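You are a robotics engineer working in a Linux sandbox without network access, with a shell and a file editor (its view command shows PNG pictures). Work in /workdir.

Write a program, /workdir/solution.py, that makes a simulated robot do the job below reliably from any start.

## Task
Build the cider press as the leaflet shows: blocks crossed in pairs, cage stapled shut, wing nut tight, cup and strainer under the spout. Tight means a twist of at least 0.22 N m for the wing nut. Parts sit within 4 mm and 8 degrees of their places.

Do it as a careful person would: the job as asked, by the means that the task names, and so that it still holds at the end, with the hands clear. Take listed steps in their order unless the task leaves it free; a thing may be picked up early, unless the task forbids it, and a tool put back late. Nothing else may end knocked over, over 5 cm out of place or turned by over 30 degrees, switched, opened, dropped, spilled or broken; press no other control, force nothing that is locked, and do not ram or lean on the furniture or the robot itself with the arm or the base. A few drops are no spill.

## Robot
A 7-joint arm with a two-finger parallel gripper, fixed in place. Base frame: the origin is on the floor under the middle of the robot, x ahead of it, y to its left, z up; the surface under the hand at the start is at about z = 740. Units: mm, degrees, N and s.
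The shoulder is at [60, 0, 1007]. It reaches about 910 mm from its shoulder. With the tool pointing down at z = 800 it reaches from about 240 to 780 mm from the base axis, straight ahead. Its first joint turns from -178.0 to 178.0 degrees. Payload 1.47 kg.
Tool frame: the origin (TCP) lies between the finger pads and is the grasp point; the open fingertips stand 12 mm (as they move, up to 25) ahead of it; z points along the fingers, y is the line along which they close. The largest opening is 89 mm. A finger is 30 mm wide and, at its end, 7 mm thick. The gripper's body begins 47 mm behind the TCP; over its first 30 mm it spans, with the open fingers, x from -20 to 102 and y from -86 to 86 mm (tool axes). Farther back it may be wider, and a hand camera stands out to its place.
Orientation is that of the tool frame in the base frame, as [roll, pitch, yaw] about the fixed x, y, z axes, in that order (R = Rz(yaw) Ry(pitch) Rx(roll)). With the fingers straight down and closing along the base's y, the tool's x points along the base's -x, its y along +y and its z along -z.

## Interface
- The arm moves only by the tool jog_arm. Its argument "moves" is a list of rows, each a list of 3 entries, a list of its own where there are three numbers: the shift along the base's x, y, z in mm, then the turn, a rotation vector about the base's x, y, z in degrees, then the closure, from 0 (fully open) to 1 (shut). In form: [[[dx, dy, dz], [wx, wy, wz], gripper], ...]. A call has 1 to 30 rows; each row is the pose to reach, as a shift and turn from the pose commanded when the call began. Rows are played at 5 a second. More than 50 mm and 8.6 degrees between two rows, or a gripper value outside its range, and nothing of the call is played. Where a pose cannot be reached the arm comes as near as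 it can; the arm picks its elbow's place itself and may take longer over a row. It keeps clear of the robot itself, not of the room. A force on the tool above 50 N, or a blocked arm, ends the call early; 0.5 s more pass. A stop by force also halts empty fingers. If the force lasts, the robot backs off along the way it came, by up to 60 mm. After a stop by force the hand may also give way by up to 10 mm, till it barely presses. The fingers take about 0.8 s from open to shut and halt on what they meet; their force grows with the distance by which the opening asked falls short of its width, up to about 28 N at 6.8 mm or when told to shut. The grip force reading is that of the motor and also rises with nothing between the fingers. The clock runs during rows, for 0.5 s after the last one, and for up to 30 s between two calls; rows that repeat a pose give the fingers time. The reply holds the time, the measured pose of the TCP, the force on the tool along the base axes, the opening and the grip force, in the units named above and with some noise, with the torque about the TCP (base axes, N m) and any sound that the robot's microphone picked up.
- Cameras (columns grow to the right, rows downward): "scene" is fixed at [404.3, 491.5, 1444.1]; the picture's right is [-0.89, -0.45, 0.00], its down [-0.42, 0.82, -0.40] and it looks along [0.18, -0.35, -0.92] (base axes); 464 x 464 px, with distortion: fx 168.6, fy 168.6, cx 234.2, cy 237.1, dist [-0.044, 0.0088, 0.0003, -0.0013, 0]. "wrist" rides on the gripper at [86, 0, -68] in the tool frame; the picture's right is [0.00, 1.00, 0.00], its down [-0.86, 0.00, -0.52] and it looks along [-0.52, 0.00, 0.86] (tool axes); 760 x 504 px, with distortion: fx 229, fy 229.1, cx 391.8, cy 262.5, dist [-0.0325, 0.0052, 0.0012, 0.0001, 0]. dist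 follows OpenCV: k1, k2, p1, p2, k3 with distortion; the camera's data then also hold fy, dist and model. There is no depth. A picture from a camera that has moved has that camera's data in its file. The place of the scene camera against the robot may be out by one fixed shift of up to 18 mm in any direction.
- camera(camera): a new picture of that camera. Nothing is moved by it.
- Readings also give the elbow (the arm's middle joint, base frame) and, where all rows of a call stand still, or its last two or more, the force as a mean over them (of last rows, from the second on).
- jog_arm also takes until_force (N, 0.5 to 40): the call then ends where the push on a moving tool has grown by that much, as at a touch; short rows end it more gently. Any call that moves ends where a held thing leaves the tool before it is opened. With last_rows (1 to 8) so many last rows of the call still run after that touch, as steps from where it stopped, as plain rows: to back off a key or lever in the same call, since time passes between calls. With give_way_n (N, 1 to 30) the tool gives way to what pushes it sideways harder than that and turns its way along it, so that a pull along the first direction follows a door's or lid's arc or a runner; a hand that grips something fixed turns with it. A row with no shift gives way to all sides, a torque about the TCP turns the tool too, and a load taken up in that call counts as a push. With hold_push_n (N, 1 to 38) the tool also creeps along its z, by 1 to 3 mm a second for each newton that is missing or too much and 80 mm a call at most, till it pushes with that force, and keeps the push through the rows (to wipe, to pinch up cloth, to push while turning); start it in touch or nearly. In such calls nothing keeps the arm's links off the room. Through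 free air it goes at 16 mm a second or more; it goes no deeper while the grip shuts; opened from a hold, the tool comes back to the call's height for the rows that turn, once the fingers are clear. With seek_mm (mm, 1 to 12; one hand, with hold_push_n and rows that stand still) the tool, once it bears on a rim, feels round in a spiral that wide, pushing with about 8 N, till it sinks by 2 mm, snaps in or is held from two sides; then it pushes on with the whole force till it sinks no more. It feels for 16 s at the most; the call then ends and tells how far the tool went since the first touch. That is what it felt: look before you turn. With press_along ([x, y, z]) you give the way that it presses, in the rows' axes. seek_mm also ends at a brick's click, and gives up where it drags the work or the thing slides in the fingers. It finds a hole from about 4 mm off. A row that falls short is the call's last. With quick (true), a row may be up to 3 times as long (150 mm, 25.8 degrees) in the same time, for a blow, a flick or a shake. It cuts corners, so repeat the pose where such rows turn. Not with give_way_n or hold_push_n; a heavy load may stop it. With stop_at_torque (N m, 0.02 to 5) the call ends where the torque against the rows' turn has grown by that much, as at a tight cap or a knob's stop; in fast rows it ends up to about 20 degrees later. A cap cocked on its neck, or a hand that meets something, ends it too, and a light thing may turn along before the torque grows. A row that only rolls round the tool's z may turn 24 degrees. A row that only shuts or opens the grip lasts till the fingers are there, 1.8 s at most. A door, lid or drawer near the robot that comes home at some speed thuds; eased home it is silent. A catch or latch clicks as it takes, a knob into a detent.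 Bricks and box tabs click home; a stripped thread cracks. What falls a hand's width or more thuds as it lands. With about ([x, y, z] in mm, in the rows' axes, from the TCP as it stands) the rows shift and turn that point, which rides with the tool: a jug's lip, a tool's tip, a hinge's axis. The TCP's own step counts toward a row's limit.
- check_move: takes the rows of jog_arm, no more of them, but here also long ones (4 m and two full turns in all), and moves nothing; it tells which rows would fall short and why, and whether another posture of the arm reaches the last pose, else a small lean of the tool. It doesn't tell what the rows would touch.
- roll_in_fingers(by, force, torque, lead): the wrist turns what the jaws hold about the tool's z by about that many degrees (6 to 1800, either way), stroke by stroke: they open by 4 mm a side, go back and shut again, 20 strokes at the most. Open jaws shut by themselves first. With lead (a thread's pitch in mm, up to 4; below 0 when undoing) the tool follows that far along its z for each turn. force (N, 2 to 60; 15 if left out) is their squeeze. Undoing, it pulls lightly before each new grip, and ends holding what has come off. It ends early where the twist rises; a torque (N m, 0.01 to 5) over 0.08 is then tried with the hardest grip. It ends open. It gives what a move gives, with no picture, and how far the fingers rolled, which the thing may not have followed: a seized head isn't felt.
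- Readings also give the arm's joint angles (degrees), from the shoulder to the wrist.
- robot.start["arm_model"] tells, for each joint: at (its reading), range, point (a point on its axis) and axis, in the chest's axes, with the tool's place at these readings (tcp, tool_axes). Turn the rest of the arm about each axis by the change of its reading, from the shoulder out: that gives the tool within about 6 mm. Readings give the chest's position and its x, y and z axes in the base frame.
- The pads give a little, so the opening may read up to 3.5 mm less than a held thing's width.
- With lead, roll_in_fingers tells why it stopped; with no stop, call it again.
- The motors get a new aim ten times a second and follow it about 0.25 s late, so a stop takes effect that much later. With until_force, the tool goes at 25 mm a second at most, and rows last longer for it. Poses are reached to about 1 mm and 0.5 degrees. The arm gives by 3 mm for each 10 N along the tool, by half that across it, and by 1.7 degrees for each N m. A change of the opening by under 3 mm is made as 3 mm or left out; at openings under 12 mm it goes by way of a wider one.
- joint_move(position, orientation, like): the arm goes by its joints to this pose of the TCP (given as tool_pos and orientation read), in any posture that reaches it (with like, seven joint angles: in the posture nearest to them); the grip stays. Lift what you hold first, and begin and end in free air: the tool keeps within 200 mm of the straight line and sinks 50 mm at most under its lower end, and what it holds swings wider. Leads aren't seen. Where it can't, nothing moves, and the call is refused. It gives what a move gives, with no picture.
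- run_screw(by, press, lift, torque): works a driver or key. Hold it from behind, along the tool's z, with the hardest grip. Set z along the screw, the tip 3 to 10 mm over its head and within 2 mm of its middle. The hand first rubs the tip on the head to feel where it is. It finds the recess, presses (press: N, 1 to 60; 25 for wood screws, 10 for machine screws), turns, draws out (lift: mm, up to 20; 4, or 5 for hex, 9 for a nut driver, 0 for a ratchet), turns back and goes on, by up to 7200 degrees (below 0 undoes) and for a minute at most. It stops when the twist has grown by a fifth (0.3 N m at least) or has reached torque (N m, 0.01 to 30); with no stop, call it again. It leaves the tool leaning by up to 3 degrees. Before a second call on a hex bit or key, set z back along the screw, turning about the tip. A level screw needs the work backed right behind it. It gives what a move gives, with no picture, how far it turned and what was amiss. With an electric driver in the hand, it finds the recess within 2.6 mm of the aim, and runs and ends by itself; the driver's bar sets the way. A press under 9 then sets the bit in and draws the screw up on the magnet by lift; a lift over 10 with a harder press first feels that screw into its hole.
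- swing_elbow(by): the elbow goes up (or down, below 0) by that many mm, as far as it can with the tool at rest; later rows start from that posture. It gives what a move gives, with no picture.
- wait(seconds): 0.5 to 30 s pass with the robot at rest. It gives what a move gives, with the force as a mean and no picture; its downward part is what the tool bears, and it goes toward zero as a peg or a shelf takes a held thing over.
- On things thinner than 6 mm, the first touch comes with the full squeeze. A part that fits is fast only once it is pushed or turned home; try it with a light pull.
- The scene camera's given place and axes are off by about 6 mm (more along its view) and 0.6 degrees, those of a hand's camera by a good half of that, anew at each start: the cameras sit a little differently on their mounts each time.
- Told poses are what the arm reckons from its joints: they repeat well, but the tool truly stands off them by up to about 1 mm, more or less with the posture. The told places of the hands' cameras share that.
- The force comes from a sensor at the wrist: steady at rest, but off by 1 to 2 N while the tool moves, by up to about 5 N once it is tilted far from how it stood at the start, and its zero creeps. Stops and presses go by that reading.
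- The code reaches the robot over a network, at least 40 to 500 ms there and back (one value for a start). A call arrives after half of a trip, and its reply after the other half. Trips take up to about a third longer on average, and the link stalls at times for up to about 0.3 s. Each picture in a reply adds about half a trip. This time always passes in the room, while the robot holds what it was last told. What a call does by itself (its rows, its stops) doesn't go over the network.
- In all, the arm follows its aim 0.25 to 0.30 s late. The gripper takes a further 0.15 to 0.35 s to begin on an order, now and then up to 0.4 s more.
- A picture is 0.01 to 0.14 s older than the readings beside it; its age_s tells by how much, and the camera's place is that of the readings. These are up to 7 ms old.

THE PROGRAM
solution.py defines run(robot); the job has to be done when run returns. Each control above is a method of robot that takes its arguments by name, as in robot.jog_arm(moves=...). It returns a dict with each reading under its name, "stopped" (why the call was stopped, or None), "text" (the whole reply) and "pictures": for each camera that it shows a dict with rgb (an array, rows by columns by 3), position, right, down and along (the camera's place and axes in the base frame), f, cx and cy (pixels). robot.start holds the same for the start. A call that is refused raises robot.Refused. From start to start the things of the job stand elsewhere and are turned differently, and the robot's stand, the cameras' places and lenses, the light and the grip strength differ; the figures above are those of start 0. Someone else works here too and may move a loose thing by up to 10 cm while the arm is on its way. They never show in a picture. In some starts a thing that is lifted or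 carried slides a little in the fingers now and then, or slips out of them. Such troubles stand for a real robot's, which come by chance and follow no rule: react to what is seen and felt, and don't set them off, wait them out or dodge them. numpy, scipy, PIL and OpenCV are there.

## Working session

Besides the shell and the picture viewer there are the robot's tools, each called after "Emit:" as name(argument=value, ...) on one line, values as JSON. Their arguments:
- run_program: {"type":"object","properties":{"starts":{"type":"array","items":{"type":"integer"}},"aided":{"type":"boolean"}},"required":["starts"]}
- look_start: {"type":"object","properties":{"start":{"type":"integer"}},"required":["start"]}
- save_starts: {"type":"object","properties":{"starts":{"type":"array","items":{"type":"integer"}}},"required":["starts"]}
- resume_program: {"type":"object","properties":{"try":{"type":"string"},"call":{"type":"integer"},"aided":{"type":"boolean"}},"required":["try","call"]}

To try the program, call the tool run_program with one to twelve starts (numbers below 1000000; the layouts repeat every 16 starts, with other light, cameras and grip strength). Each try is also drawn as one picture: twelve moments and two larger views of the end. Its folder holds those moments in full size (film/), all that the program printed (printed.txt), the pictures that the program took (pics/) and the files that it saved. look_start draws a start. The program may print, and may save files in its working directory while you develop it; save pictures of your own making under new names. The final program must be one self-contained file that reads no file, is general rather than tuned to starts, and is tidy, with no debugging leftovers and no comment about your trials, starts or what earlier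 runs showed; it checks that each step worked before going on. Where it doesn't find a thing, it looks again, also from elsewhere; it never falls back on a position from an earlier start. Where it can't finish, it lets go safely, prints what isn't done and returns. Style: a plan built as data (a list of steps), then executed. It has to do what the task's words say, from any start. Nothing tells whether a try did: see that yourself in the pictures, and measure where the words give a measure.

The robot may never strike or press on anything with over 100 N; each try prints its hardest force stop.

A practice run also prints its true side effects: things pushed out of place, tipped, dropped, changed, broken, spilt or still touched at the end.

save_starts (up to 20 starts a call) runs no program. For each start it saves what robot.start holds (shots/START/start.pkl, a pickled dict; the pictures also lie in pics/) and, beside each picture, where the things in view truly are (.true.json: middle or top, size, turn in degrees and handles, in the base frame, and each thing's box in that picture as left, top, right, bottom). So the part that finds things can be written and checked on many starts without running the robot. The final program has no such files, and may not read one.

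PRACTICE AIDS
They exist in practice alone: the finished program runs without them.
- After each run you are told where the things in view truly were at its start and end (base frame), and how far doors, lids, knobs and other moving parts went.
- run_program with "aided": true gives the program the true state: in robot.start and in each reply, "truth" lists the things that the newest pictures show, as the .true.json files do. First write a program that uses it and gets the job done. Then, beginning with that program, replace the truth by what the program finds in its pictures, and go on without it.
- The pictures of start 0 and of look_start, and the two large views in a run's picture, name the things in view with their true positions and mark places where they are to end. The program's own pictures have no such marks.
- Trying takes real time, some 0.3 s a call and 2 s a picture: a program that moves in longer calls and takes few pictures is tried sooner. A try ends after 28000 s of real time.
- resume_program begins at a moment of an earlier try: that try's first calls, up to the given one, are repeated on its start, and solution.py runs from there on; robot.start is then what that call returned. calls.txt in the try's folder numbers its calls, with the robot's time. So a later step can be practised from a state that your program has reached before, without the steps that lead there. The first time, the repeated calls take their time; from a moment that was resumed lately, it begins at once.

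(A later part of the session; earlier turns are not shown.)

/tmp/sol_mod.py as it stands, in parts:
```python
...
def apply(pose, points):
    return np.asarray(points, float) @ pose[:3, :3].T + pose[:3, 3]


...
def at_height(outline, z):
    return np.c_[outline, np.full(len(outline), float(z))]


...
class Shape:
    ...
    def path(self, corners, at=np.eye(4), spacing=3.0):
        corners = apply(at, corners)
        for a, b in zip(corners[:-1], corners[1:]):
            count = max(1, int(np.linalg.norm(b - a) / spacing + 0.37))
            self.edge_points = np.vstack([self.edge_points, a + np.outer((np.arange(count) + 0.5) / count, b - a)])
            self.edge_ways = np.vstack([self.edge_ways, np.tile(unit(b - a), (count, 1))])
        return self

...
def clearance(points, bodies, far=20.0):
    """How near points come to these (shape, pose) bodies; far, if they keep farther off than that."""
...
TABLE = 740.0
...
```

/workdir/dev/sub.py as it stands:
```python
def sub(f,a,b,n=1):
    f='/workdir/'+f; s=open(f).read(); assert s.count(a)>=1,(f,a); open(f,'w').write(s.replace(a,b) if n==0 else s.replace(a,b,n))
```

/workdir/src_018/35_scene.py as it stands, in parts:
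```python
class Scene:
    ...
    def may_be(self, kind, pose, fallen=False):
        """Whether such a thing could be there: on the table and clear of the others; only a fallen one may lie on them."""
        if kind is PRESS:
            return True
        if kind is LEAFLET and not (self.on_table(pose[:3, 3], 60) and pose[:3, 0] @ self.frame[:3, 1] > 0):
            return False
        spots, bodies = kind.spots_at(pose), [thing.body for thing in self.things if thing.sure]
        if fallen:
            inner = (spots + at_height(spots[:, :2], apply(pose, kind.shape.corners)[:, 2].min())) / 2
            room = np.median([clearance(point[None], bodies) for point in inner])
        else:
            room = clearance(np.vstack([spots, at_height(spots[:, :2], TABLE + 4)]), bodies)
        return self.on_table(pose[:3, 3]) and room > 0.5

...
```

View /workdir/view/a.png

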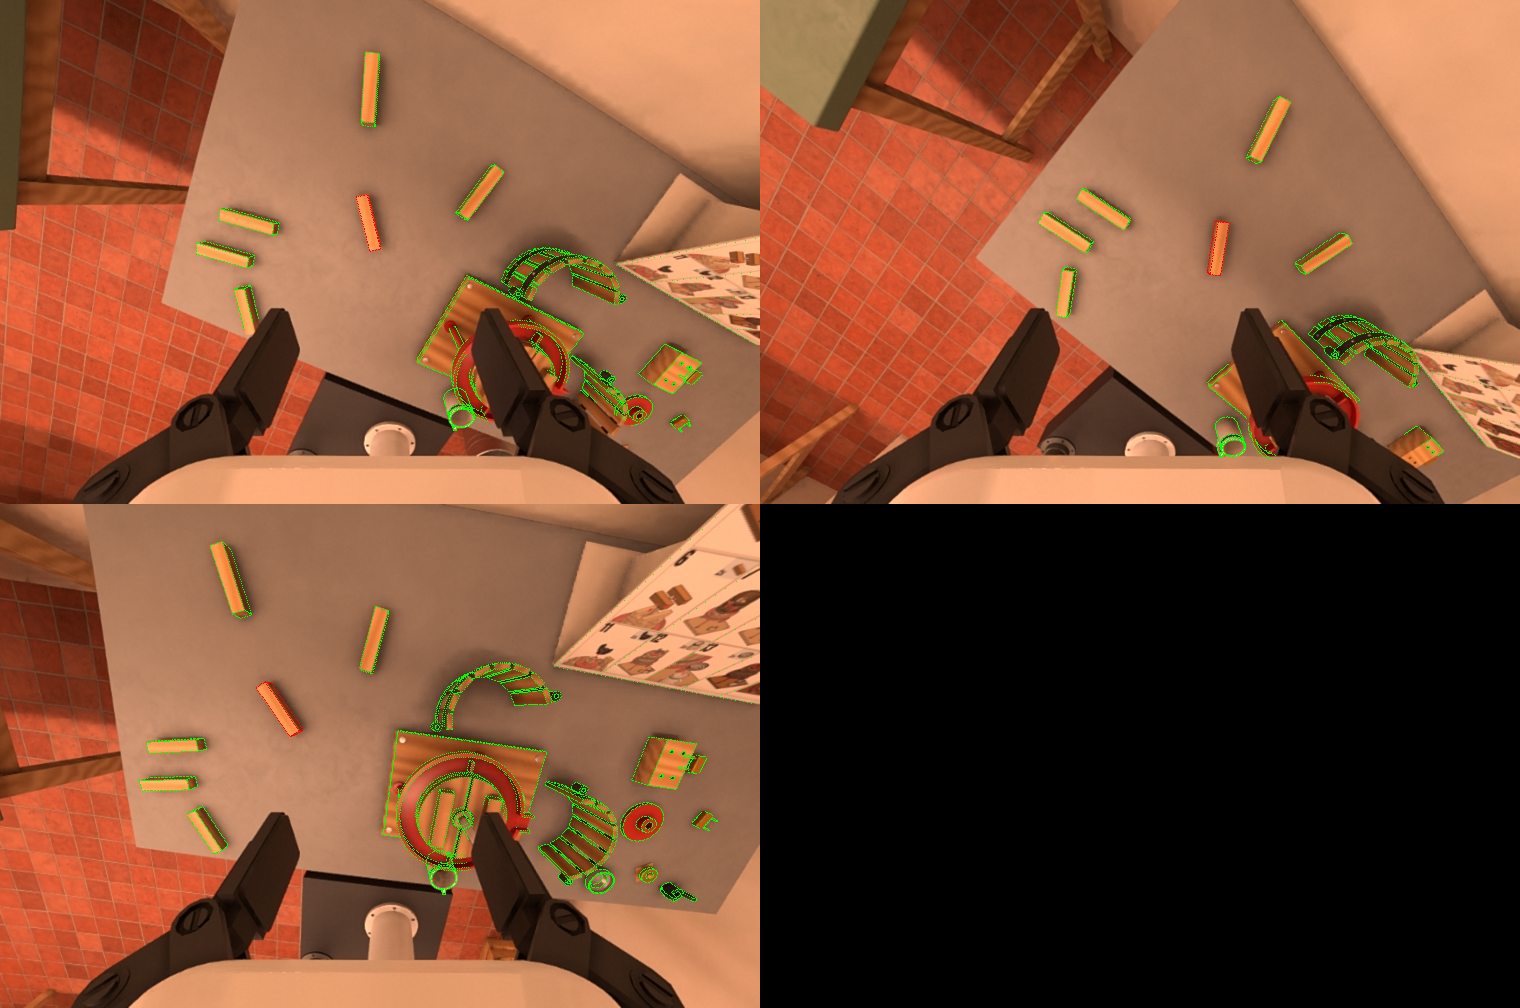

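```bash
cd /workdir && python3 - <<'E'
import sys; sys.path.insert(0,'dev')
from sub import sub
sub('src/35_scene.py','''            inner = (spots + at_height(spots[:, :2], apply(pose, kind.shape.corners)[:, 2].min())) / 2
            room = np.median([clearance(point[None], bodies) for point in inner])
''','''            outside = apply(pose, kind.shape.skin)
            bottom = outside[:, 2].min()
            if bottom > TABLE + 6 and clearance(outside[outside[:, 2] < bottom + 12], bodies, 6) >= 6:
                return False
            room = np.median([clearance(point[None], bodies) for point in (spots + at_height(spots[:, :2], bottom)) / 2])
''')
E
python3 dev/t_k.py 018_start30 k136_fall.pkl; python3 dev/t_k.py 018_start38 k367_fall.pkl;  dev/build.sh dev/log.py
```

```text
lost [('block', array([578.8, 249.8, 750. ]))]
   cand 1.20 block [525.5 266.6 749.8] 39 stance 0
   cand 1.09 block [660.5 111.9 749.8] 171 stance 0
   cand 1.12 block [721.7 355.2 749.5] 21 stance 0
   cand 0.89 block [506.    3.7 765.9] 90 stance 0
   cand 1.12 block [351.2 492.3 750.6] 99 stance 0
   cand 0.94 block [418.8  45.1 857.3] 0 stance 0
   cand 0.80 block [422.8 -49.1 909.3] 0 stance 0
   cand 1.23 block [525.5 266.6 750.5] 39 stance 2
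found [('block', array([525.5, 266.6, 750.5]), True)]
lost [('staple', array([ 584.1, -139.2,  746. ]))]
   cand 1.13 staple [ 518.5 -272.5  762.3] 171 stance 0
found [('staple', array([ 518.5, -272.5,  762.3]), True)]
2223 solution.py
```

Emit:
run_program(starts=[27,29,31,32,33,34,35,36,37,39,40,41])

```text
start 27: the program ran to its end; ended at 1152 s after 635 calls; force stops 0; side effects: none; picture: runs/019_start27/film.png
truly, at the start (base frame, mm): drain disc middle [364.0, 224.0, 752.0], turned 167.0 degrees; half-moon board middle [357.0, 356.0, 753.0], turned -91.0 degrees; half-moon board middle [803.0, 246.0, 753.0], turned -82.0 degrees; press block middle [296.0, 571.0, 750.0], turned 77.0 degrees; press block middle [386.0, 445.0, 750.0], turned 14.0 degrees; press block middle [383.0, 541.0, 750.0], turned -146.0 degrees; press block middle [747.0, 436.0, 750.0], turned -97.0 degrees; press block middle [504.0, 510.0, 750.0], turned -84.0 degrees; press block middle [576.0, 417.0, 750.0], turned 81.0 degrees; cage half middle [567.0, 191.0, 787.0], turned 88.0 degrees; cage half middle [664.0, 56.0, 787.0], turned -66.0 degrees; cage staple middle [309.0, -315.0, 746.0], turned 47.0 degrees; cage staple middle [453.0, -428.0, 746.0], turned -145.0 degrees; red pressure plate middle [580.0, -270.0, 749.0], turned -17.0 degrees; thrust washer middle [351.0, -479.0, 750.0], turned -101.0 degrees; juice cup middle [434.0, -313.0, 767.0], turned 134.0 degrees
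truly, at the end (base frame, mm): half-moon board middle [460.0, -44.0, 867.0], turned -90.0 degrees; press block middle [460.0, 18.0, 910.0], turned 180.0 degrees; press block middle [488.0, -9.0, 930.0], turned 90.0 degrees; press block middle [432.0, -10.0, 930.0], turned -90.0 degrees; press block middle [460.0, -38.0, 910.0], turned 0.0 degrees; cage half middle [462.0, 30.0, 891.0], turned 90.0 degrees; cage half middle [460.0, -51.0, 891.0], turned -90.0 degrees; cage staple middle [370.0, -11.0, 926.0], turned 86.0 degrees; cage staple middle [551.0, -10.0, 926.0], turned -94.0 degrees; red pressure plate middle [460.0, -10.0, 949.0], turned -23.0 degrees; thrust washer middle [460.0, -11.0, 960.0], turned -103.0 degrees; juice cup middle [460.0, -153.0, 783.0], turned -90.0 degrees; juice strainer middle [460.0, -142.0, 810.0], turned 120.0 degrees; wing nut middle [460.0, -10.0, 980.0], turned 52.0 degrees; staple holder middle [579.0, -421.0, 756.0], turned -90.0 degrees
the wing nut is tight, -0.3 mm from the height that the leaflet gives it
the cider press is built

start 29: the program ran to its end; ended at 1345 s after 665 calls; force stops 0; side effects: none; picture: runs/019_start29/film.png
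truly, at the start (base frame, mm): drain disc middle [250.0, 214.0, 752.0], turned 111.0 degrees; half-moon board middle [285.0, 417.0, 753.0], turned 101.0 degrees; half-moon board middle [422.0, 254.0, 753.0], turned 147.0 degrees; press block middle [264.0, 534.0, 750.0], turned 72.0 degrees; press block middle [445.0, 383.0, 750.0], turned 24.0 degrees; press block middle [415.0, 545.0, 750.0], turned -127.0 degrees; press block middle [562.0, 369.0, 750.0], turned 43.0 degrees; press block middle [655.0, 606.0, 750.0], turned -82.0 degrees; press block middle [581.0, 622.0, 750.0], turned 124.0 degrees; cage half middle [562.0, 132.0, 787.0], turned -178.0 degrees; cage half middle [499.0, -220.0, 787.0], turned -89.0 degrees; cage staple middle [268.0, -383.0, 746.0], turned -40.0 degrees; cage staple middle [531.0, -463.0, 746.0], turned 78.0 degrees; red pressure plate middle [367.0, -388.0, 749.0], turned 79.0 degrees; thrust washer middle [254.0, -463.0, 750.0], turned -119.0 degrees; juice cup middle [320.0, -174.0, 767.0], turned 148.0 degrees
truly, at the end (base frame, mm): half-moon board middle [410.0, 7.0, 867.0], turned -90.0 degrees; press block middle [410.0, 11.0, 910.0], turned 180.0 degrees; press block middle [410.0, 68.0, 910.0], turned -1.0 degrees; press block middle [437.0, 40.0, 930.0], turned 89.0 degrees; press block middle [381.0, 40.0, 930.0], turned 90.0 degrees; cage half middle [410.0, -1.0, 891.0], turned -90.0 degrees; cage half middle [410.0, 80.0, 891.0], turned 90.0 degrees; cage staple middle [500.0, 40.0, 926.0], turned 89.0 degrees; cage staple middle [318.0, 39.0, 926.0], turned 89.0 degrees; red pressure plate middle [409.0, 39.0, 949.0], turned 78.0 degrees; thrust washer middle [409.0, 39.0, 960.0], turned -113.0 degrees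; juice cup middle [410.0, -103.0, 783.0], turned -90.0 degrees; juice strainer middle [410.0, -92.0, 810.0], turned 92.0 degrees; wing nut middle [410.0, 40.0, 980.0], turned 54.0 degrees; staple holder middle [530.0, -370.0, 756.0], turned -90.0 degrees
the wing nut is tight, -0.7 mm from the height that the leaflet gives it
the cider press is built

start 31: the program ran to its end; ended at 1164 s after 637 calls; force stops 0; side effects: none; picture: runs/019_start31/film.png
truly, at the start (base frame, mm): drain disc middle [463.0, 191.0, 752.0], turned 109.0 degrees; half-moon board middle [469.0, 365.0, 753.0], turned 116.0 degrees; half-moon board middle [611.0, 278.0, 753.0], turned 168.0 degrees; press block middle [363.0, 405.0, 750.0], turned -92.0 degrees; press block middle [410.0, 514.0, 750.0], turned -144.0 degrees; press block middle [298.0, 527.0, 750.0], turned 96.0 degrees; press block middle [524.0, 518.0, 750.0], turned -120.0 degrees; press block middle [639.0, 422.0, 750.0], turned -96.0 degrees; press block middle [726.0, 457.0, 750.0], turned -21.0 degrees; cage half middle [726.0, 39.0, 787.0], turned 173.0 degrees; cage half middle [600.0, -272.0, 787.0], turned -90.0 degrees; cage staple middle [459.0, -556.0, 746.0], turned 62.0 degrees; cage staple middle [673.0, -168.0, 746.0], turned -134.0 degrees; red pressure plate middle [508.0, -388.0, 749.0], turned -65.0 degrees; thrust washer middle [461.0, -489.0, 750.0], turned -106.0 degrees; juice cup middle [371.0, -188.0, 767.0], turned 123.0 degrees
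truly, at the end (base frame, mm): half-moon board middle [511.0, -45.0, 867.0], turned -90.0 degrees; press block middle [510.0, 18.0, 910.0], turned -180.0 degrees; press block middle [510.0, -38.0, 910.0], turned -180.0 degrees; press block middle [482.0, -11.0, 930.0], turned -90.0 degrees; press block middle [539.0, -10.0, 930.0], turned 90.0 degrees; cage half middle [510.0, -52.0, 891.0], turned -90.0 degrees; cage half middle [511.0, 32.0, 891.0], turned 90.0 degrees; cage staple middle [419.0, -10.0, 926.0], turned 89.0 degrees; cage staple middle [601.0, -10.0, 926.0], turned -91.0 degrees; red pressure plate middle [510.0, -11.0, 949.0], turned -68.0 degrees; thrust washer middle [510.0, -11.0, 960.0], turned -113.0 degrees; juice cup middle [510.0, -154.0, 783.0], turned -90.0 degrees; juice strainer middle [511.0, -142.0, 810.0], turned -145.0 degrees; wing nut middle [510.0, -10.0, 980.0], turned -117.0 degrees; staple holder middle [629.0, -420.0, 756.0], turned -90.0 degrees; cider press leaflet middle [834.0, -333.0, 873.0], turned -88.0 degrees
block 4: the block isn't where it was seen
the wing nut is tight, -0.1 mm from the height that the leaflet gives it
the cider press is built

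start 32: the program ran to its end; ended at 1081 s after 608 calls; force stops 0; side effects: cider staple0 on the floor; picture: runs/019_start32/film.png
truly, at the start (base frame, mm): drain disc middle [372.0, 309.0, 752.0], turned -131.0 degrees; half-moon board middle [335.0, 476.0, 753.0], turned -71.0 degrees; half-moon board middle [620.0, 414.0, 753.0], turned -69.0 degrees; press block middle [312.0, 597.0, 750.0], turned -106.0 degrees; press block middle [610.0, 553.0, 750.0], turned 90.0 degrees; press block middle [532.0, 255.0, 750.0], turned 117.0 degrees; press block middle [480.0, 608.0, 750.0], turned -95.0 degrees; press block middle [556.0, 605.0, 750.0], turned -100.0 degrees; press block middle [421.0, 597.0, 750.0], turned -108.0 degrees; cage half middle [671.0, 176.0, 787.0], turned -32.0 degrees; cage half middle [502.0, -143.0, 787.0], turned -77.0 degrees; cage staple middle [622.0, 20.0, 746.0], turned -90.0 degrees; cage staple middle [422.0, -407.0, 746.0], turned 127.0 degrees; red pressure plate middle [371.0, -278.0, 749.0], turned 67.0 degrees; thrust washer middle [304.0, -382.0, 750.0], turned -106.0 degrees; juice cup middle [342.0, -155.0, 767.0], turned -73.0 degrees
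truly, at the end (base frame, mm): drain disc middle [461.0, 89.0, 856.0], turned 130.0 degrees; half-moon board middle [468.0, 122.0, 867.0], turned 79.0 degrees; half-moon board middle [455.0, 55.0, 867.0], turned -101.0 degrees; press block middle [435.0, 93.0, 890.0], turned 76.0 degrees; press block middle [438.0, 85.0, 930.0], turned 69.0 degrees; press block middle [489.0, 83.0, 890.0], turned 78.0 degrees; press block middle [455.0, 60.0, 910.0], turned 169.0 degrees; press block middle [489.0, 78.0, 930.0], turned -105.0 degrees; press block middle [470.0, 112.0, 910.0], turned 170.0 degrees; cage half middle [461.0, 46.0, 891.0], turned -86.0 degrees; cage half middle [468.0, 144.0, 891.0], turned 85.0 degrees; cage staple middle [553.0, 94.0, 926.0], turned 76.0 degrees; red pressure plate middle [371.0, -278.0, 749.0], turned 67.0 degrees; thrust washer middle [304.0, -382.0, 750.0], turned -106.0 degrees; juice cup middle [342.0, -155.0, 767.0], turned -73.0 degrees; juice strainer middle [600.0, -434.0, 748.0], turned 77.0 degrees
block 5: it slipped out of the fingers
block 5: it slipped out of the fingers
staple 2: the staple is off its place
staple 2: the staple isn't where it was seen
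staple 2: the staple isn't where it was seen
staple 2: the staple isn't to be found
staple 2: there is no safe grip on the staple
staple 2: there is no safe grip on the staple
staple 2: there is no safe grip on the staple
staple 2: there is no safe grip on the staple
staple 2: there is no safe grip on the staple
staple 2: there is no safe grip on the staple
staple 2: there is no safe grip on the staple
staple 2: there is no safe grip on the staple
staple 2: there is no safe grip on the staple
staple 2: there is no safe grip on the staple
staple 2: there is no safe grip on the staple
staple 2: there is no safe grip on the staple
staple 2: there is no safe grip on the staple
staple 2: there is no safe grip on the staple
not done: staple 2, pressure plate, washer, wing nut, wing nut tight, cup, strainer

start 33: the program ran to its end; ended at 666 s after 337 calls; force stops 0; side effects: none; picture: runs/019_start33/film.png
truly, at the start (base frame, mm): drain disc middle [272.0, 129.0, 752.0], turned -13.0 degrees; half-moon board middle [279.0, 286.0, 753.0], turned -88.0 degrees; half-moon board middle [463.0, 490.0, 753.0], turned 130.0 degrees; press block middle [482.0, 367.0, 750.0], turned -26.0 degrees; press block middle [295.0, 508.0, 750.0], turned -2.0 degrees; press block middle [276.0, 412.0, 750.0], turned -179.0 degrees; press block middle [519.0, 147.0, 750.0], turned -18.0 degrees; press block middle [706.0, 310.0, 750.0], turned -3.0 degrees; press block middle [707.0, 161.0, 750.0], turned -166.0 degrees; cage half middle [583.0, -61.0, 787.0], turned 7.0 degrees; cage half middle [343.0, -310.0, 787.0], turned 81.0 degrees; cage staple middle [397.0, -522.0, 746.0], turned -135.0 degrees; cage staple middle [565.0, -389.0, 746.0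], turned 120.0 degrees; red pressure plate middle [527.0, -581.0, 749.0], turned 40.0 degrees; thrust washer middle [297.0, -582.0, 750.0], turned -121.0 degrees; juice cup middle [255.0, -135.0, 767.0], turned 142.0 degrees
truly, at the end (base frame, mm): drain disc middle [410.0, -61.0, 856.0], turned -82.0 degrees; half-moon board middle [411.0, -26.0, 867.0], turned 90.0 degrees; half-moon board middle [411.0, -94.0, 867.0], turned -90.0 degrees; press block middle [412.0, -32.0, 910.0], turned -1.0 degrees; press block middle [382.0, -58.0, 890.0], turned 90.0 degrees; press block middle [299.0, 77.0, 750.0], turned -164.0 degrees; press block middle [438.0, -58.0, 890.0], turned 90.0 degrees; press block middle [382.0, -62.0, 930.0], turned 90.0 degrees; press block middle [410.0, -88.0, 910.0], turned -180.0 degrees; cage half middle [583.0, -61.0, 787.0], turned 7.0 degrees; cage half middle [343.0, -310.0, 787.0], turned 81.0 degrees; cage staple middle [397.0, -522.0, 746.0], turned -135.0 degrees; cage staple middle [565.0, -389.0, 746.0], turned 120.0 degrees; red pressure plate middle [527.0, -581.0, 749.0], turned 40.0 degrees; thrust washer middle [297.0, -582.0, 750.0], turned -121.0 degrees; juice cup middle [255.0, -135.0, 767.0], turned 142.0 degrees
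block 2: it slipped out of the fingers
block 2: the fingers met something
block 2: there is no safe grip on the block
block 6: the fingers met something
block 6: there is no safe grip on the block
block 6: the fingers met something
block 6: there is no safe grip on the block
block 6: the fingers met something
block 6: there is no safe grip on the block
block 6: the fingers met something
block 6: there is no safe grip on the block
block 6: the fingers met something
block 6: there is no safe grip on the block
block 6: the fingers met something
block 6: there is no safe grip on the block
block 6: the fingers met something
block 6: there is no safe grip on the block
block 6: there is no safe grip on the block
block 6: there is no safe grip on the block
block 6: there is no safe grip on the block
block 6: there is no safe grip on the block
block 6: there is no safe grip on the block
block 6: there is no safe grip on the block
not done: block 6, cage half 1, cage half 2, staple 1, staple 2, pressure plate, washer, wing nut, wing nut tight, cup, strainer

start 34: the program ran to its end; ended at 1403 s after 707 calls; force stops 0; side effects: none; picture: runs/019_start34/film.png
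truly, at the start (base frame, mm): drain disc middle [299.0, 283.0, 752.0], turned -154.0 degrees; half-moon board middle [494.0, 277.0, 753.0], turned 46.0 degrees; half-moon board middle [674.0, 545.0, 753.0], turned -151.0 degrees; press block middle [341.0, 470.0, 750.0], turned -89.0 degrees; press block middle [285.0, 547.0, 750.0], turned 83.0 degrees; press block middle [469.0, 466.0, 750.0], turned 153.0 degrees; press block middle [373.0, 656.0, 750.0], turned 32.0 degrees; press block middle [479.0, 567.0, 750.0], turned 4.0 degrees; press block middle [633.0, 378.0, 750.0], turned -175.0 degrees; cage half middle [683.0, 264.0, 787.0], turned 76.0 degrees; cage half middle [528.0, -160.0, 787.0], turned 109.0 degrees; cage staple middle [650.0, 35.0, 746.0], turned 141.0 degrees; cage staple middle [471.0, -403.0, 746.0], turned -178.0 degrees; red pressure plate middle [359.0, -312.0, 749.0], turned -178.0 degrees; thrust washer middle [389.0, -448.0, 750.0], turned -68.0 degrees; juice cup middle [319.0, 41.0, 767.0], turned 15.0 degrees
truly, at the end (base frame, mm): half-moon board middle [460.0, 124.0, 867.0], turned 90.0 degrees; half-moon board middle [461.0, 56.0, 867.0], turned -90.0 degrees; press block middle [462.0, 118.0, 910.0], turned -179.0 degrees; press block middle [488.0, 90.0, 930.0], turned 90.0 degrees; press block middle [432.0, 90.0, 930.0], turned 90.0 degrees; press block middle [460.0, 62.0, 910.0], turned 180.0 degrees; cage half middle [460.0, 48.0, 891.0], turned -90.0 degrees; cage half middle [460.0, 131.0, 891.0], turned 90.0 degrees; cage staple middle [369.0, 89.0, 926.0], turned 89.0 degrees; cage staple middle [551.0, 90.0, 926.0], turned 87.0 degrees; red pressure plate middle [460.0, 89.0, 949.0], turned -177.0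 degrees; thrust washer middle [460.0, 89.0, 960.0], turned -68.0 degrees; juice cup middle [460.0, -54.0, 783.0], turned -90.0 degrees; juice strainer middle [460.0, -42.0, 810.0], turned -95.0 degrees; wing nut middle [460.0, 90.0, 980.0], turned 54.0 degrees; staple holder middle [579.0, -321.0, 756.0], turned -90.0 degrees
half-moon board 2: the grip on the half-moon board failed
staple 1: the staple has slid too far in the fingers
staple 2: it slipped out of the fingers
the wing nut is tight, -0.2 mm from the height that the leaflet gives it
the cider press is built

start 35: the program ran to its end; ended at 1101 s after 629 calls; force stops 0; side effects: none; picture: runs/019_start35/film.png
truly, at the start (base frame, mm): drain disc middle [293.0, 224.0, 752.0], turned 19.0 degrees; half-moon board middle [283.0, 392.0, 753.0], turned -94.0 degrees; half-moon board middle [471.0, 368.0, 753.0], turned 130.0 degrees; press block middle [247.0, 520.0, 750.0], turned -108.0 degrees; press block middle [303.0, 613.0, 750.0], turned -89.0 degrees; press block middle [345.0, 498.0, 750.0], turned -37.0 degrees; press block middle [591.0, 557.0, 750.0], turned 32.0 degrees; press block middle [503.0, 560.0, 750.0], turned -85.0 degrees; press block middle [687.0, 392.0, 750.0], turned 100.0 degrees; cage half middle [662.0, 185.0, 787.0], turned -25.0 degrees; cage half middle [494.0, -190.0, 787.0], turned -69.0 degrees; cage staple middle [238.0, -500.0, 746.0], turned 26.0 degrees; cage staple middle [421.0, -491.0, 746.0], turned 108.0 degrees; red pressure plate middle [402.0, -354.0, 749.0], turned 103.0 degrees; thrust washer middle [243.0, -435.0, 750.0], turned -119.0 degrees; juice cup middle [309.0, -224.0, 767.0], turned -138.0 degrees
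truly, at the end (base frame, mm): half-moon board middle [412.0, 6.0, 867.0], turned -90.0 degrees; press block middle [410.0, 68.0, 910.0], turned 179.0 degrees; press block middle [438.0, 39.0, 930.0], turned 90.0 degrees; press block middle [411.0, 12.0, 910.0], turned -180.0 degrees; press block middle [382.0, 39.0, 930.0], turned 90.0 degrees; cage half middle [409.0, -1.0, 891.0], turned -90.0 degrees; cage half middle [410.0, 81.0, 891.0], turned 90.0 degrees; cage staple middle [500.0, 40.0, 926.0], turned 88.0 degrees; cage staple middle [319.0, 40.0, 926.0], turned 89.0 degrees; red pressure plate middle [410.0, 40.0, 949.0], turned 103.0 degrees; thrust washer middle [410.0, 39.0, 960.0], turned -112.0 degrees; juice cup middle [409.0, -104.0, 783.0], turned -90.0 degrees; juice strainer middle [409.0, -92.0, 810.0], turned 84.0 degrees; wing nut middle [410.0, 40.0, 980.0], turned -129.0 degrees; staple holder middle [529.0, -370.0, 756.0], turned -90.0 degrees
the wing nut is tight, -0.6 mm from the height that the leaflet gives it
the cider press is built

start 36: the program ran to its end; ended at 1058 s after 583 calls; force stops 0; side effects: none; picture: runs/019_start36/film.png
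truly, at the start (base frame, mm): drain disc middle [323.0, 186.0, 752.0], turned -85.0 degrees; half-moon board middle [590.0, 499.0, 753.0], turned -72.0 degrees; half-moon board middle [478.0, 298.0, 753.0], turned -144.0 degrees; press block middle [339.0, 363.0, 750.0], turned -97.0 degrees; press block middle [291.0, 490.0, 750.0], turned -108.0 degrees; press block middle [374.0, 541.0, 750.0], turned -82.0 degrees; press block middle [424.0, 495.0, 750.0], turned -95.0 degrees; press block middle [658.0, 285.0, 750.0], turned -12.0 degrees; press block middle [805.0, 285.0, 750.0], turned 146.0 degrees; cage half middle [699.0, 31.0, 787.0], turned 87.0 degrees; cage half middle [594.0, -187.0, 787.0], turned -43.0 degrees; cage staple middle [470.0, -408.0, 746.0], turned -73.0 degrees; cage staple middle [479.0, -336.0, 746.0], turned 99.0 degrees; red pressure plate middle [291.0, -366.0, 749.0], turned 38.0 degrees; thrust washer middle [394.0, -364.0, 750.0], turned -100.0 degrees; juice cup middle [406.0, -219.0, 768.0], turned 83.0 degrees
truly, at the end (base frame, mm): half-moon board middle [460.0, -45.0, 867.0], turned -90.0 degrees; press block middle [460.0, -39.0, 910.0], turned -180.0 degrees; press block middle [460.0, 17.0, 910.0], turned -180.0 degrees; press block middle [432.0, -10.0, 930.0], turned -90.0 degrees; press block middle [488.0, -10.0, 930.0], turned 91.0 degrees; cage half middle [459.0, -52.0, 891.0], turned -90.0 degrees; cage half middle [461.0, 31.0, 891.0], turned 90.0 degrees; cage staple middle [369.0, -11.0, 926.0], turned 86.0 degrees; cage staple middle [550.0, -9.0, 926.0], turned -95.0 degrees; red pressure plate middle [460.0, -11.0, 949.0], turned 38.0 degrees; thrust washer middle [460.0, -11.0, 960.0], turned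 -101.0 degrees; juice cup middle [460.0, -154.0, 783.0], turned -90.0 degrees; juice strainer middle [460.0, -143.0, 810.0], turned -159.0 degrees; wing nut middle [460.0, -10.0, 980.0], turned -116.0 degrees; washer peg middle [394.0, -364.0, 748.0], turned -100.0 degrees; staple holder middle [580.0, -420.0, 756.0], turned -90.0 degrees
the wing nut is tight, -0.6 mm from the height that the leaflet gives it
cup: the cup isn't where it was seen
the cider press is built

start 37: the program ran to its end; ended at 1035 s after 515 calls; force stops 0; side effects: none; picture: runs/019_start37/film.png
truly, at the start (base frame, mm): drain disc middle [331.0, 29.0, 752.0], turned -87.0 degrees; half-moon board middle [347.0, 158.0, 753.0], turned -86.0 degrees; half-moon board middle [547.0, 174.0, 753.0], turned -90.0 degrees; press block middle [320.0, 281.0, 750.0], turned -141.0 degrees; press block middle [370.0, 372.0, 750.0], turned 13.0 degrees; press block middle [536.0, 95.0, 750.0], turned 172.0 degrees; press block middle [789.0, 85.0, 750.0], turned 28.0 degrees; press block middle [516.0, 274.0, 750.0], turned -73.0 degrees; press block middle [660.0, 368.0, 750.0], turned 107.0 degrees; cage half middle [661.0, -63.0, 787.0], turned 101.0 degrees; cage half middle [610.0, -253.0, 787.0], turned 155.0 degrees; cage staple middle [327.0, -443.0, 746.0], turned -2.0 degrees; cage staple middle [491.0, -663.0, 746.0], turned -25.0 degrees; red pressure plate middle [345.0, -540.0, 749.0], turned -115.0 degrees; thrust washer middle [455.0, -581.0, 750.0], turned -105.0 degrees; juice cup middle [518.0, -488.0, 767.0], turned -81.0 degrees
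truly, at the end (base frame, mm): half-moon board middle [461.0, -245.0, 867.0], turned -90.0 degrees; half-moon board middle [459.0, -175.0, 867.0], turned 90.0 degrees; press block middle [461.0, -239.0, 910.0], turned -180.0 degrees; press block middle [488.0, -212.0, 890.0], turned -90.0 degrees; press block middle [432.0, -212.0, 890.0], turned 90.0 degrees; press block middle [487.0, -210.0, 930.0], turned -90.0 degrees; press block middle [460.0, -182.0, 910.0], turned 180.0 degrees; press block middle [432.0, -207.0, 930.0], turned -89.0 degrees; cage half middle [462.0, -167.0, 891.0], turned 90.0 degrees; cage half middle [460.0, -252.0, 891.0], turned -89.0 degrees; cage staple middle [552.0, -208.0, 926.0], turned 86.0 degrees; cage staple middle [502.0, -640.0, 746.0], turned -24.0 degrees; red pressure plate middle [345.0, -540.0, 749.0], turned -115.0 degrees; thrust washer middle [434.0, 67.0, 742.0], turned -161.0 degrees; juice cup middle [518.0, -488.0, 767.0], turned -81.0 degrees; juice strainer middle [297.0, -181.0, 748.0], turned -69.0 degrees
block 2: the grip on the block failed
staple 2: the grip on the staple failed
staple 2: the grip on the staple failed
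staple 2: the grip on the staple failed
staple 2: there is no safe grip on the staple
staple 2: there is no safe grip on the staple
staple 2: there is no safe grip on the staple
staple 2: there is no safe grip on the staple
staple 2: there is no safe grip on the staple
staple 2: there is no safe grip on the staple
staple 2: there is no safe grip on the staple
staple 2: there is no safe grip on the staple
staple 2: there is no safe grip on the staple
staple 2: there is no safe grip on the staple
staple 2: there is no safe grip on the staple
staple 2: there is no safe grip on the staple
staple 2: there is no safe grip on the staple
staple 2: there is no safe grip on the staple
staple 2: there is no safe grip on the staple
staple 2: there is no safe grip on the staple
staple 2: there is no safe grip on the staple
not done: staple 2, pressure plate, washer, wing nut, wing nut tight, cup, strainer

start 39: the program ran to its end; ended at 1252 s after 656 calls; force stops 0; side effects: none; picture: runs/019_start39/film.png
truly, at the start (base frame, mm): drain disc middle [266.0, 214.0, 752.0], turned 120.0 degrees; half-moon board middle [312.0, 388.0, 753.0], turned -74.0 degrees; half-moon board middle [730.0, 509.0, 753.0], turned 49.0 degrees; press block middle [462.0, 346.0, 750.0], turned -11.0 degrees; press block middle [223.0, 504.0, 750.0], turned -90.0 degrees; press block middle [441.0, 209.0, 750.0], turned -3.0 degrees; press block middle [301.0, 607.0, 750.0], turned -78.0 degrees; press block middle [578.0, 580.0, 750.0], turned -121.0 degrees; press block middle [702.0, 270.0, 750.0], turned 133.0 degrees; cage half middle [629.0, 83.0, 787.0], turned -10.0 degrees; cage half middle [455.0, -199.0, 787.0], turned 82.0 degrees; cage staple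 middle [382.0, -447.0, 746.0], turned -173.0 degrees; cage staple middle [552.0, -103.0, 746.0], turned 143.0 degrees; red pressure plate middle [412.0, -317.0, 749.0], turned -81.0 degrees; thrust washer middle [228.0, -466.0, 750.0], turned -81.0 degrees; juice cup middle [263.0, -43.0, 767.0], turned 77.0 degrees
truly, at the end (base frame, mm): half-moon board middle [411.0, 74.0, 867.0], turned 91.0 degrees; half-moon board middle [411.0, 6.0, 867.0], turned -91.0 degrees; press block middle [411.0, 68.0, 910.0], turned -180.0 degrees; press block middle [411.0, 12.0, 910.0], turned 180.0 degrees; press block middle [438.0, 40.0, 930.0], turned -90.0 degrees; press block middle [382.0, 40.0, 930.0], turned -90.0 degrees; cage half middle [411.0, -2.0, 891.0], turned -90.0 degrees; cage half middle [410.0, 81.0, 891.0], turned 90.0 degrees; cage staple middle [319.0, 38.0, 926.0], turned 91.0 degrees; cage staple middle [500.0, 39.0, 926.0], turned 91.0 degrees; red pressure plate middle [410.0, 40.0, 949.0], turned -81.0 degrees; thrust washer middle [410.0, 39.0, 960.0], turned -76.0 degrees; juice cup middle [409.0, -105.0, 783.0], turned -90.0 degrees; juice strainer middle [409.0, -93.0, 810.0], turned -92.0 degrees; wing nut middle [410.0, 40.0, 980.0], turned -131.0 degrees; staple holder middle [530.0, -370.0, 756.0], turned -90.0 degrees
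block 3: it slipped out of the fingers
the wing nut is tight, -0.9 mm from the height that the leaflet gives it
the cider press is built

start 40: the program ran to its end; ended at 1426 s after 679 calls; force stops 0; side effects: none; picture: runs/019_start40/film.png
truly, at the start (base frame, mm): drain disc middle [332.0, 184.0, 752.0], turned -93.0 degrees; half-moon board middle [350.0, 306.0, 753.0], turned -90.0 degrees; half-moon board middle [525.0, 257.0, 753.0], turned -94.0 degrees; press block middle [306.0, 399.0, 750.0], turned -179.0 degrees; press block middle [375.0, 492.0, 750.0], turned -105.0 degrees; press block middle [636.0, 436.0, 750.0], turned 84.0 degrees; press block middle [496.0, 476.0, 750.0], turned -45.0 degrees; press block middle [796.0, 154.0, 750.0], turned -147.0 degrees; press block middle [535.0, 380.0, 750.0], turned 178.0 degrees; cage half middle [534.0, 130.0, 787.0], turned 76.0 degrees; cage half middle [633.0, -54.0, 787.0], turned 24.0 degrees; cage staple middle [437.0, -563.0, 746.0], turned 9.0 degrees; cage staple middle [533.0, -352.0, 746.0], turned -107.0 degrees; red pressure plate middle [329.0, -409.0, 749.0], turned 97.0 degrees; thrust washer middle [313.0, -525.0, 750.0], turned -59.0 degrees; juice cup middle [342.0, -270.0, 767.0], turned 79.0 degrees
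truly, at the end (base frame, mm): half-moon board middle [460.0, -94.0, 867.0], turned -90.0 degrees; press block middle [432.0, -60.0, 930.0], turned -89.0 degrees; press block middle [462.0, -89.0, 910.0], turned 0.0 degrees; press block middle [487.0, -60.0, 930.0], turned 90.0 degrees; press block middle [461.0, -32.0, 910.0], turned -179.0 degrees; cage half middle [459.0, -18.0, 891.0], turned 90.0 degrees; cage half middle [460.0, -101.0, 891.0], turned -90.0 degrees; cage staple middle [369.0, -60.0, 926.0], turned -89.0 degrees; cage staple middle [550.0, -60.0, 926.0], turned -89.0 degrees; red pressure plate middle [459.0, -61.0, 949.0], turned 97.0 degrees; thrust washer middle [460.0, -61.0, 960.0], turned -60.0 degrees; juice cup middle [460.0, -203.0, 783.0], turned -90.0 degrees; juice strainer middle [460.0, -192.0, 810.0], turned -5.0 degrees; wing nut middle [460.0, -60.0, 980.0], turned -132.0 degrees; staple holder middle [580.0, -470.0, 756.0], turned -90.0 degrees
block 1: it slipped out of the fingers
block 1: the grip on the block failed
the wing nut is tight, -0.1 mm from the height that the leaflet gives it
the cider press is built

start 41: the program ran to its end; ended at 1212 s after 621 calls; force stops 0; side effects: none; picture: runs/019_start41/film.png
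truly, at the start (base frame, mm): drain disc middle [353.0, 153.0, 752.0], turned 94.0 degrees; half-moon board middle [373.0, 320.0, 753.0], turned -178.0 degrees; half-moon board middle [646.0, 386.0, 753.0], turned -84.0 degrees; press block middle [478.0, 308.0, 750.0], turned 133.0 degrees; press block middle [455.0, 433.0, 750.0], turned -104.0 degrees; press block middle [731.0, 512.0, 750.0], turned 163.0 degrees; press block middle [303.0, 382.0, 750.0], turned -96.0 degrees; press block middle [469.0, 562.0, 750.0], turned 87.0 degrees; press block middle [520.0, 172.0, 750.0], turned -167.0 degrees; cage half middle [755.0, 32.0, 787.0], turned -167.0 degrees; cage half middle [593.0, -299.0, 787.0], turned -90.0 degrees; cage staple middle [375.0, -433.0, 746.0], turned 58.0 degrees; cage staple middle [434.0, -293.0, 746.0], turned 77.0 degrees; red pressure plate middle [660.0, -526.0, 749.0], turned 83.0 degrees; thrust washer middle [490.0, -399.0, 750.0], turned -122.0 degrees; juice cup middle [663.0, -187.0, 767.0], turned -10.0 degrees
truly, at the end (base frame, mm): half-moon board middle [510.0, -44.0, 867.0], turned -91.0 degrees; press block middle [512.0, 18.0, 910.0], turned -180.0 degrees; press block middle [511.0, -38.0, 910.0], turned -180.0 degrees; press block middle [539.0, -9.0, 930.0], turned -90.0 degrees; press block middle [482.0, -11.0, 930.0], turned 90.0 degrees; cage half middle [510.0, -52.0, 891.0], turned -90.0 degrees; cage half middle [511.0, 32.0, 891.0], turned 90.0 degrees; cage staple middle [419.0, -11.0, 926.0], turned 86.0 degrees; cage staple middle [600.0, -9.0, 926.0], turned -95.0 degrees; red pressure plate middle [511.0, -10.0, 949.0], turned 53.0 degrees; thrust washer middle [511.0, -11.0, 960.0], turned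 -121.0 degrees; juice cup middle [510.0, -154.0, 783.0], turned -90.0 degrees; juice strainer middle [511.0, -142.0, 810.0], turned -90.0 degrees; wing nut middle [510.0, -10.0, 980.0], turned -123.0 degrees; washer peg middle [490.0, -399.0, 748.0], turned -122.0 degrees; staple holder middle [629.0, -421.0, 756.0], turned -90.0 degrees
the wing nut is tight, -1.0 mm from the height that the leaflet gives it
the cider press is built
```

```bash
cd /workdir
awk '/STEP cage half 1/{p=1} p' runs/019_start32/log.txt | grep -v -E "swing_elbow|skim|route" | cut -c1-170 | head -120
```

```text
[270] STEP cage half 1 t=506 real=998
[272]  take cage half [ 491.8 -102.6  739.3] -77 lean 24 -> 24 skew 0 w 11.4 cost 3.8 
[276]    jog_arm {'until_force': 10} [ 512.5 -173.1  882.8] F [ 0.   0.3 -0.3] gap 34.0 
[277]    locate cage half [0.  0.1 0.4] [0.1 0.1 0. ] sup 0.62
[278]    jog_arm {'until_force': 8} [ 513.5 -173.8  837.7] F [ 0.2  0.4 -0.4] gap 34.0 
[280]   gap 10.8 of 11.4
[287]    held cage half [0.8 0.7 0.9] [ 1.1 -1.2 -1.5] 
[288]    jog_arm {'until_force': 10} [456.1 238.1 977.3] F [-0.2  0.  -2.2] gap 10.8 
[289]    held cage half [0.  0.3 1.6] [ 0.5 -2.2 -1.2] SLID
[290]    jog_arm {'until_force': 8} [455.9 238.5 989.7] F [-0.2  0.1 -2.2] gap 10.8 
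[291]    held cage half [0.  0.3 1.6] [ 0.5 -2.2 -1.2] SLID
[293]    jog_arm {'until_force': 8} [455.7 164.2 944. ] F [-0.1  0.3 -0.8] gap 10.8 
[293]   lowered, short by [-0.3 -0.2 -0.7] [-0.2  0.1  0.1] offset [-0.2 -1.1  0.1]
[296]    locate cage half [-0.   0.   0.3] [ 0.  -0.1 -0.1] sup 0.60
[296]    locate cage half [-0.1 -0.1  0.1] [-0.2  0.  -0.1] sup 0.60
[297]   placed off [0.1 0.6 0.5] [ 0.  -0.1 -0. ]
[297] STEP cage half 2 t=558 real=1081
[299]  take cage half [635.1 198.1 738.6] -32 lean -12 -> -12 skew 0 w 11.4 cost 3.2 
[303]    jog_arm {'until_force': 10} [697.  156.9 880.4] F [-0.1  0.2 -0.5] gap 33.1 
[304]    locate cage half [-0.4 -0.5  0.9] [0.1 0.1 0.1] sup 0.78
[305]    jog_arm {'until_force': 8} [697.7 157.4 836.4] F [ 0.   0.2 -0.4] gap 33.1 
[307]   gap 10.4 of 11.4
[310]    held cage half [-0.5  0.4 -0.6] [0.3 0.2 1.1] 
[311]    jog_arm {'until_force': 10} [458.6 -59.1 974. ] F [ 0.   0.1 -1.8] gap 10.4 
[312]    held cage half [-0.5  0.5 -0.6] [0.3 0.2 1.1] 
[314]    jog_arm {'until_force': 8} [458.5  16.6 940.6] F [ 0.1 -0.5  0.4] gap 10.4 
[314]   lowered, short by [-0.3 -0.3 -1.3] [ 0.1 -0.1  0.2] offset [-0.2 -1.2  0.7]
[317]    locate cage half [0.4 0.1 0.2] [-0.2 -0.3 -0. ] sup 0.69
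[317]    locate cage half [ 0.8 -0.  -0.6] [-0.2 -0.6 -0.2] sup 0.71
[318]   placed off [1.  0.2 0.2] [-0.2 -0.3 -0.2]
[318] STEP staple 1 t=600 real=1148
[322]  take staple [ 431.1 -399.7  740. ] 127 lean -50 -> 40 skew 0 w 35 cost 7.9 
[326]    jog_arm {'until_force': 10} [ 437.9 -393.8  814. ] F [-0.1  0.5 -0.2] gap 56.9 
[327]    locate staple [-0.1  0.2 -0.1] [ 0.  -0.   0.3] sup 0.75
[328]    jog_arm {'until_force': 8} [ 438.5 -393.6  768. ] F [-0.1  0.6 -0.4] gap 56.9 
[330]   gap 36.0 of 35
[335]    held staple [ 0.3 -0.1  0.4] [-0.4  0.3  0.3] 
[336]    jog_arm {'until_force': 10} [ 581.  -319.2  825.9] F [-0.1 -0.1 -1. ] gap 36.0 
[337]    held staple [ 0.3 -0.1  0.4] [-0.2  0.2  0.1] 
[339]    jog_arm {'until_force': 8} [ 579.9 -319.8  802.4] F [ 0.1 -0.1 -1. ] gap 36.0 
[339]   lowered, short by [ 0.  -0.1  0.5] [ 0.5 -0.2 -0. ] offset [-0.6 -1.   0.4]
[342]    locate staple [-1.4  0.1 -0.4] [0.  0.  0.7] sup 1.00
[343]   placed off [-1.4 -0.1 -0.3] [0.  0.  0.7]
[343]  take staple [ 607.1 -320.9  780.4] 91 lean 0 -> 0 skew 0 w 35 cost 0.9 
[347]    jog_arm {'until_force': 10} [ 607.2 -320.   835.6] F [ 0.   0.3 -0.6] gap 57.2 
[348]    locate staple [1.7 0.7 0.2] [-0.  -0.   0.1] sup 0.77
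[349]    jog_arm {'until_force': 8} [ 609.5 -318.8  797.9] F [ 0.1  0.5 -0.4] gap 57.2 
[351]   gap 36.0 of 35
[355]    held staple [-0.4 -0.3 -0.3] [ 0.2 -0.3  0.2] 
[356]    jog_arm {'until_force': 10} [557.2  90.6 992.7] F [ 0.1  0.2 -0.8] gap 36.0 
[357]    held staple [-0.7 -0.2 -0.7] [0.5 0.4 0.1] 
[359]    jog_arm {'until_force': 8} [557.7  91.  956.1] F [-0.1  0.   1.3] gap 36.0 
[359]   lowered, short by [-0.4  0.2 -0.6] [-0.2 -0.1  0.4] offset [-0.3 -1.5  0.7]
[362]    locate staple [-1.2  0.2  0. ] [-0.  -0.  -0.2] sup 0.79
[363]   placed off [-0.8  0.1  0.1] [-0.  -0.   0.3]
[363] STEP staple 2 t=679 real=1263
[367]  take staple [608.   19.6 740.2] -90 lean 10 -> 10 skew 0 w 35 cost 0.2 RELAY
[371]    jog_arm {'until_force': 10} [608.8  21.5 812.6] F [ 0.   0.4 -0.5] gap 57.2 
[372]    locate staple [ 0.9  0.3 -0.2] [-0.  -0.  -1.2] sup 0.74
[373]    jog_arm {'until_force': 8} [611.2  20.9 768.1] F [ 0.   0.4 -0.4] gap 57.2 
[375]   gap 36.0 of 35
[381]    held staple [ 0.1 -0.1  0.1] [ 0.1  0.1 -0.1] 
[382]    jog_arm {'until_force': 10} [350.2 501.9 813.3] F [-0.1  0.4 -1.2] gap 36.0 
[383]    held staple [ 0.1 -0.1  0.1] [-0.   0.  -0.1] 
[385]    jog_arm {'until_force': 8} [350.1 502.6 768.9] F [0. 0. 2.] gap 36.0 
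[385]   lowered, short by [ 0.  -0.4 -1.2] [0.  0.2 0.1] offset [-0.4 -0.9  0.6]
[388]    locate staple [-0.5 -1.5 -0.2] [ 0.  -0.   0.3] sup 0.74
[389]   placed off [-0.4 -1.1 -0.2] [ 0.  -0.   0.2]
[393]  take staple [347.9 499.3 739.4] -30 lean -55 -> 35 skew 0 w 35 cost 5.0 
[397]    jog_arm {'until_force': 10} [343.9 493.3 812.4] F [-0.3 -0.1 -0.3] gap 57.2 
[398]    locate staple [ 1.  -0.5 -0.2] [ 0.  -0.   0.2] sup 0.74
[399]    jog_arm {'until_force': 8} [344.3 491.5 766.6] F [-0.1  0.  -0.4] gap 57.2 
[401]   gap 36.0 of 35
[403]    jog_arm  [644.2 264.1 868.6] F [-0.4  0.2 -1. ] gap 36.0 stopped in row 6: the arm was blocked (forearm on something outside); the commanded pose is now the meas
[406]    held staple [ 1.9 -0.2  2. ] [-0.1  0.6 -0. ] 
[408]    jog_arm {'until_force': 10} [ 581.6 -319.4  829.5] F [ 0.1  0.3 -0.9] gap 36.0 
[409]    held staple [ 3.1 -0.2  3.3] [ 0.1  0.4 -0. ] 
[411]    jog_arm {'until_force': 8} [ 581.  -319.8  807.2] F [ 0.   0.3 -0.7] gap 36.0 
[411]   lowered, short by [-0.   0.   0.6] [-0.2 -0.1  0.4] offset [-0.2 -1.1  0.2]
[414]    locate staple [-0.8 -0.5 -0. ] [ 0.  -0.  -0.3] sup 0.68
[414]    locate staple [-0.1 -0.5  0.2] [ 1.  -0.2  0.1] sup 0.67
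[415]   placed off [-0.6 -0.8 -0.1] [ 0.  -0.  -0.7]
[415]  take staple [ 607.7 -321.6  780.7] 89 lean -12 -> -12 skew 0 w 35 cost 0.2 
[419]    jog_arm {'until_force': 10} [ 593.8 -320.5  838.7] F [0.1 0.2 0. ] gap 57.2 
[420]    locate staple [0.7 0.7 0.1] [-0.  -0.1  0.2] sup 0.95
[421]    jog_arm {'until_force': 8} [ 594.4 -319.4  800.8] F [ 0.   0.3 -0.2] gap 57.2 
[423]   gap 36.0 of 35
[427]    held staple [ 0.5 -0.1  0.4] [-0.1  1.2  0.2] 
[428]    jog_arm {'until_force': 10} [360.3  91.4 996.5] F [ 0.2  0.4 -0.7] gap 36.0 
[429]    held staple [0.5 0.  0.4] [0.1 1.1 0.1] 
[431]    jog_arm {'until_force': 8} [360.2  91.2 963.1] F [-1.   0.2  4.7] gap 36.0 
[431]   lowered, short by [-0.1  0.2 -3.4] [0.2 0.2 0.1] offset [-0.6 -1.2  0.3]
[433]    jog_arm  [359.7  90.9 996.9] F [ 0.2  0.2 -0.6] gap 43.9  heard: thud
[434]    locate staple [16.9  4.8 -0. ] [ 0.  -0.   0.5] sup 0.47
[434]    locate staple [16.1  4.3  1.2] [  1.1   1.  -10.1] sup 0.48
[434] SETBACK in put : the staple is off its place
[434]  take staple [391.2  94.7 938.6] 91 lean -12 -> -12 skew 0 w 35 cost 1.8 
[435]    jog_arm  [ 403.2  106.5 1106.9] F [0.2 0.4 0. ] gap 43.9  heard: thud
[439]    jog_arm {'until_force': 10} [377.1  95.4 996.3] F [ 0.2  0.3 -0.2] gap 57.2 
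[440]    locate staple [21.4  5.8  0. ] [ 0.   0.  -4.5] sup 0.62
[440] SETBACK in take : the staple isn't where it was seen
[443]    update ('staple', array([412.6, 100.5]), array([637.3,  89.3]), np.True_, True)
[443]  take staple [637.3  89.3 740. ] 75 lean 20 -> 20 skew 0 w 35 cost 0.5 RELAY
[447]    jog_arm {'until_force': 10} [639.3  89.8 814. ] F [0.3 0.4 0.1] gap 57.2 
[448]    locate staple [-29.5 -10.7   0.3] [  0.    0.  -40.9] sup 0.10
[448] SETBACK in take : the staple isn't where it was seen
[457]  survey
[473] SETBACK in find_again : the staple isn't to be found
[480]  survey
[504] SETBACK in install : there is no safe grip on the staple
[512]  make room for staple
[512] SETBACK in install : there is no safe grip on the staple
[520]  make room for staple
[520] SETBACK in install : there is no safe grip on the staple
[528]  make room for staple
[528] SETBACK in install : there is no safe grip on the staple
[536]  make room for staple
[536] SETBACK in install : there is no safe grip on the staple
[544]  make room for staple
[544] SETBACK in install : there is no safe grip on the staple
```

```bash
cd /workdir && sed -n '/^\[401\]/,/^\[408\]/p' runs/019_start32/log.txt | cut -c1-260; grep -n -E "^ *40[0-6] " runs/019_start32/calls.txt | cut -c1-300; grep -l "blocked" runs/01[89]*/log.txt; grep -h -E "skim True" runs/01[89]*/log.txt | sed 's/.*\[\([^]]*\)\]$/\1/' | awk '{a=$3<0?-$3:$3; if(a>25) print}' | wc -l;  grep -h -E "skim True" runs/01[89]*/log.txt | wc -l
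```

```text
[401]   gap 36.0 of 35
[401]   route 50 [72, 71, 73, 74, 76, 103, 130, 181, 181, 181, 208, 215, 186, 158, 105, 98, 96]
[403]    jog_arm  [644.2 264.1 868.6] F [-0.4  0.2 -1. ] gap 36.0 stopped in row 6: the arm was blocked (forearm on something outside); the commanded pose is now the measured one
[403]   skim False q [ 43.6  27.1 -15.3 122.4  21.6 -11.7  29.5]
[406]    held staple [ 1.9 -0.2  2. ] [-0.1  0.6 -0. ] 
[408]    jog_arm {'until_force': 10} [ 581.6 -319.4  829.5] F [ 0.1  0.3 -0.9] gap 36.0 
400:400 747.1 s jog_arm
401:401 748.5 s jog_arm
402:402 753.4 s jog_arm
403:403 755.0 s jog_arm
404:404 757.7 s jog_arm
405:405 763.3 s joint_move
406:406 763.4 s camera
runs/019_start32/log.txt
47
328
```

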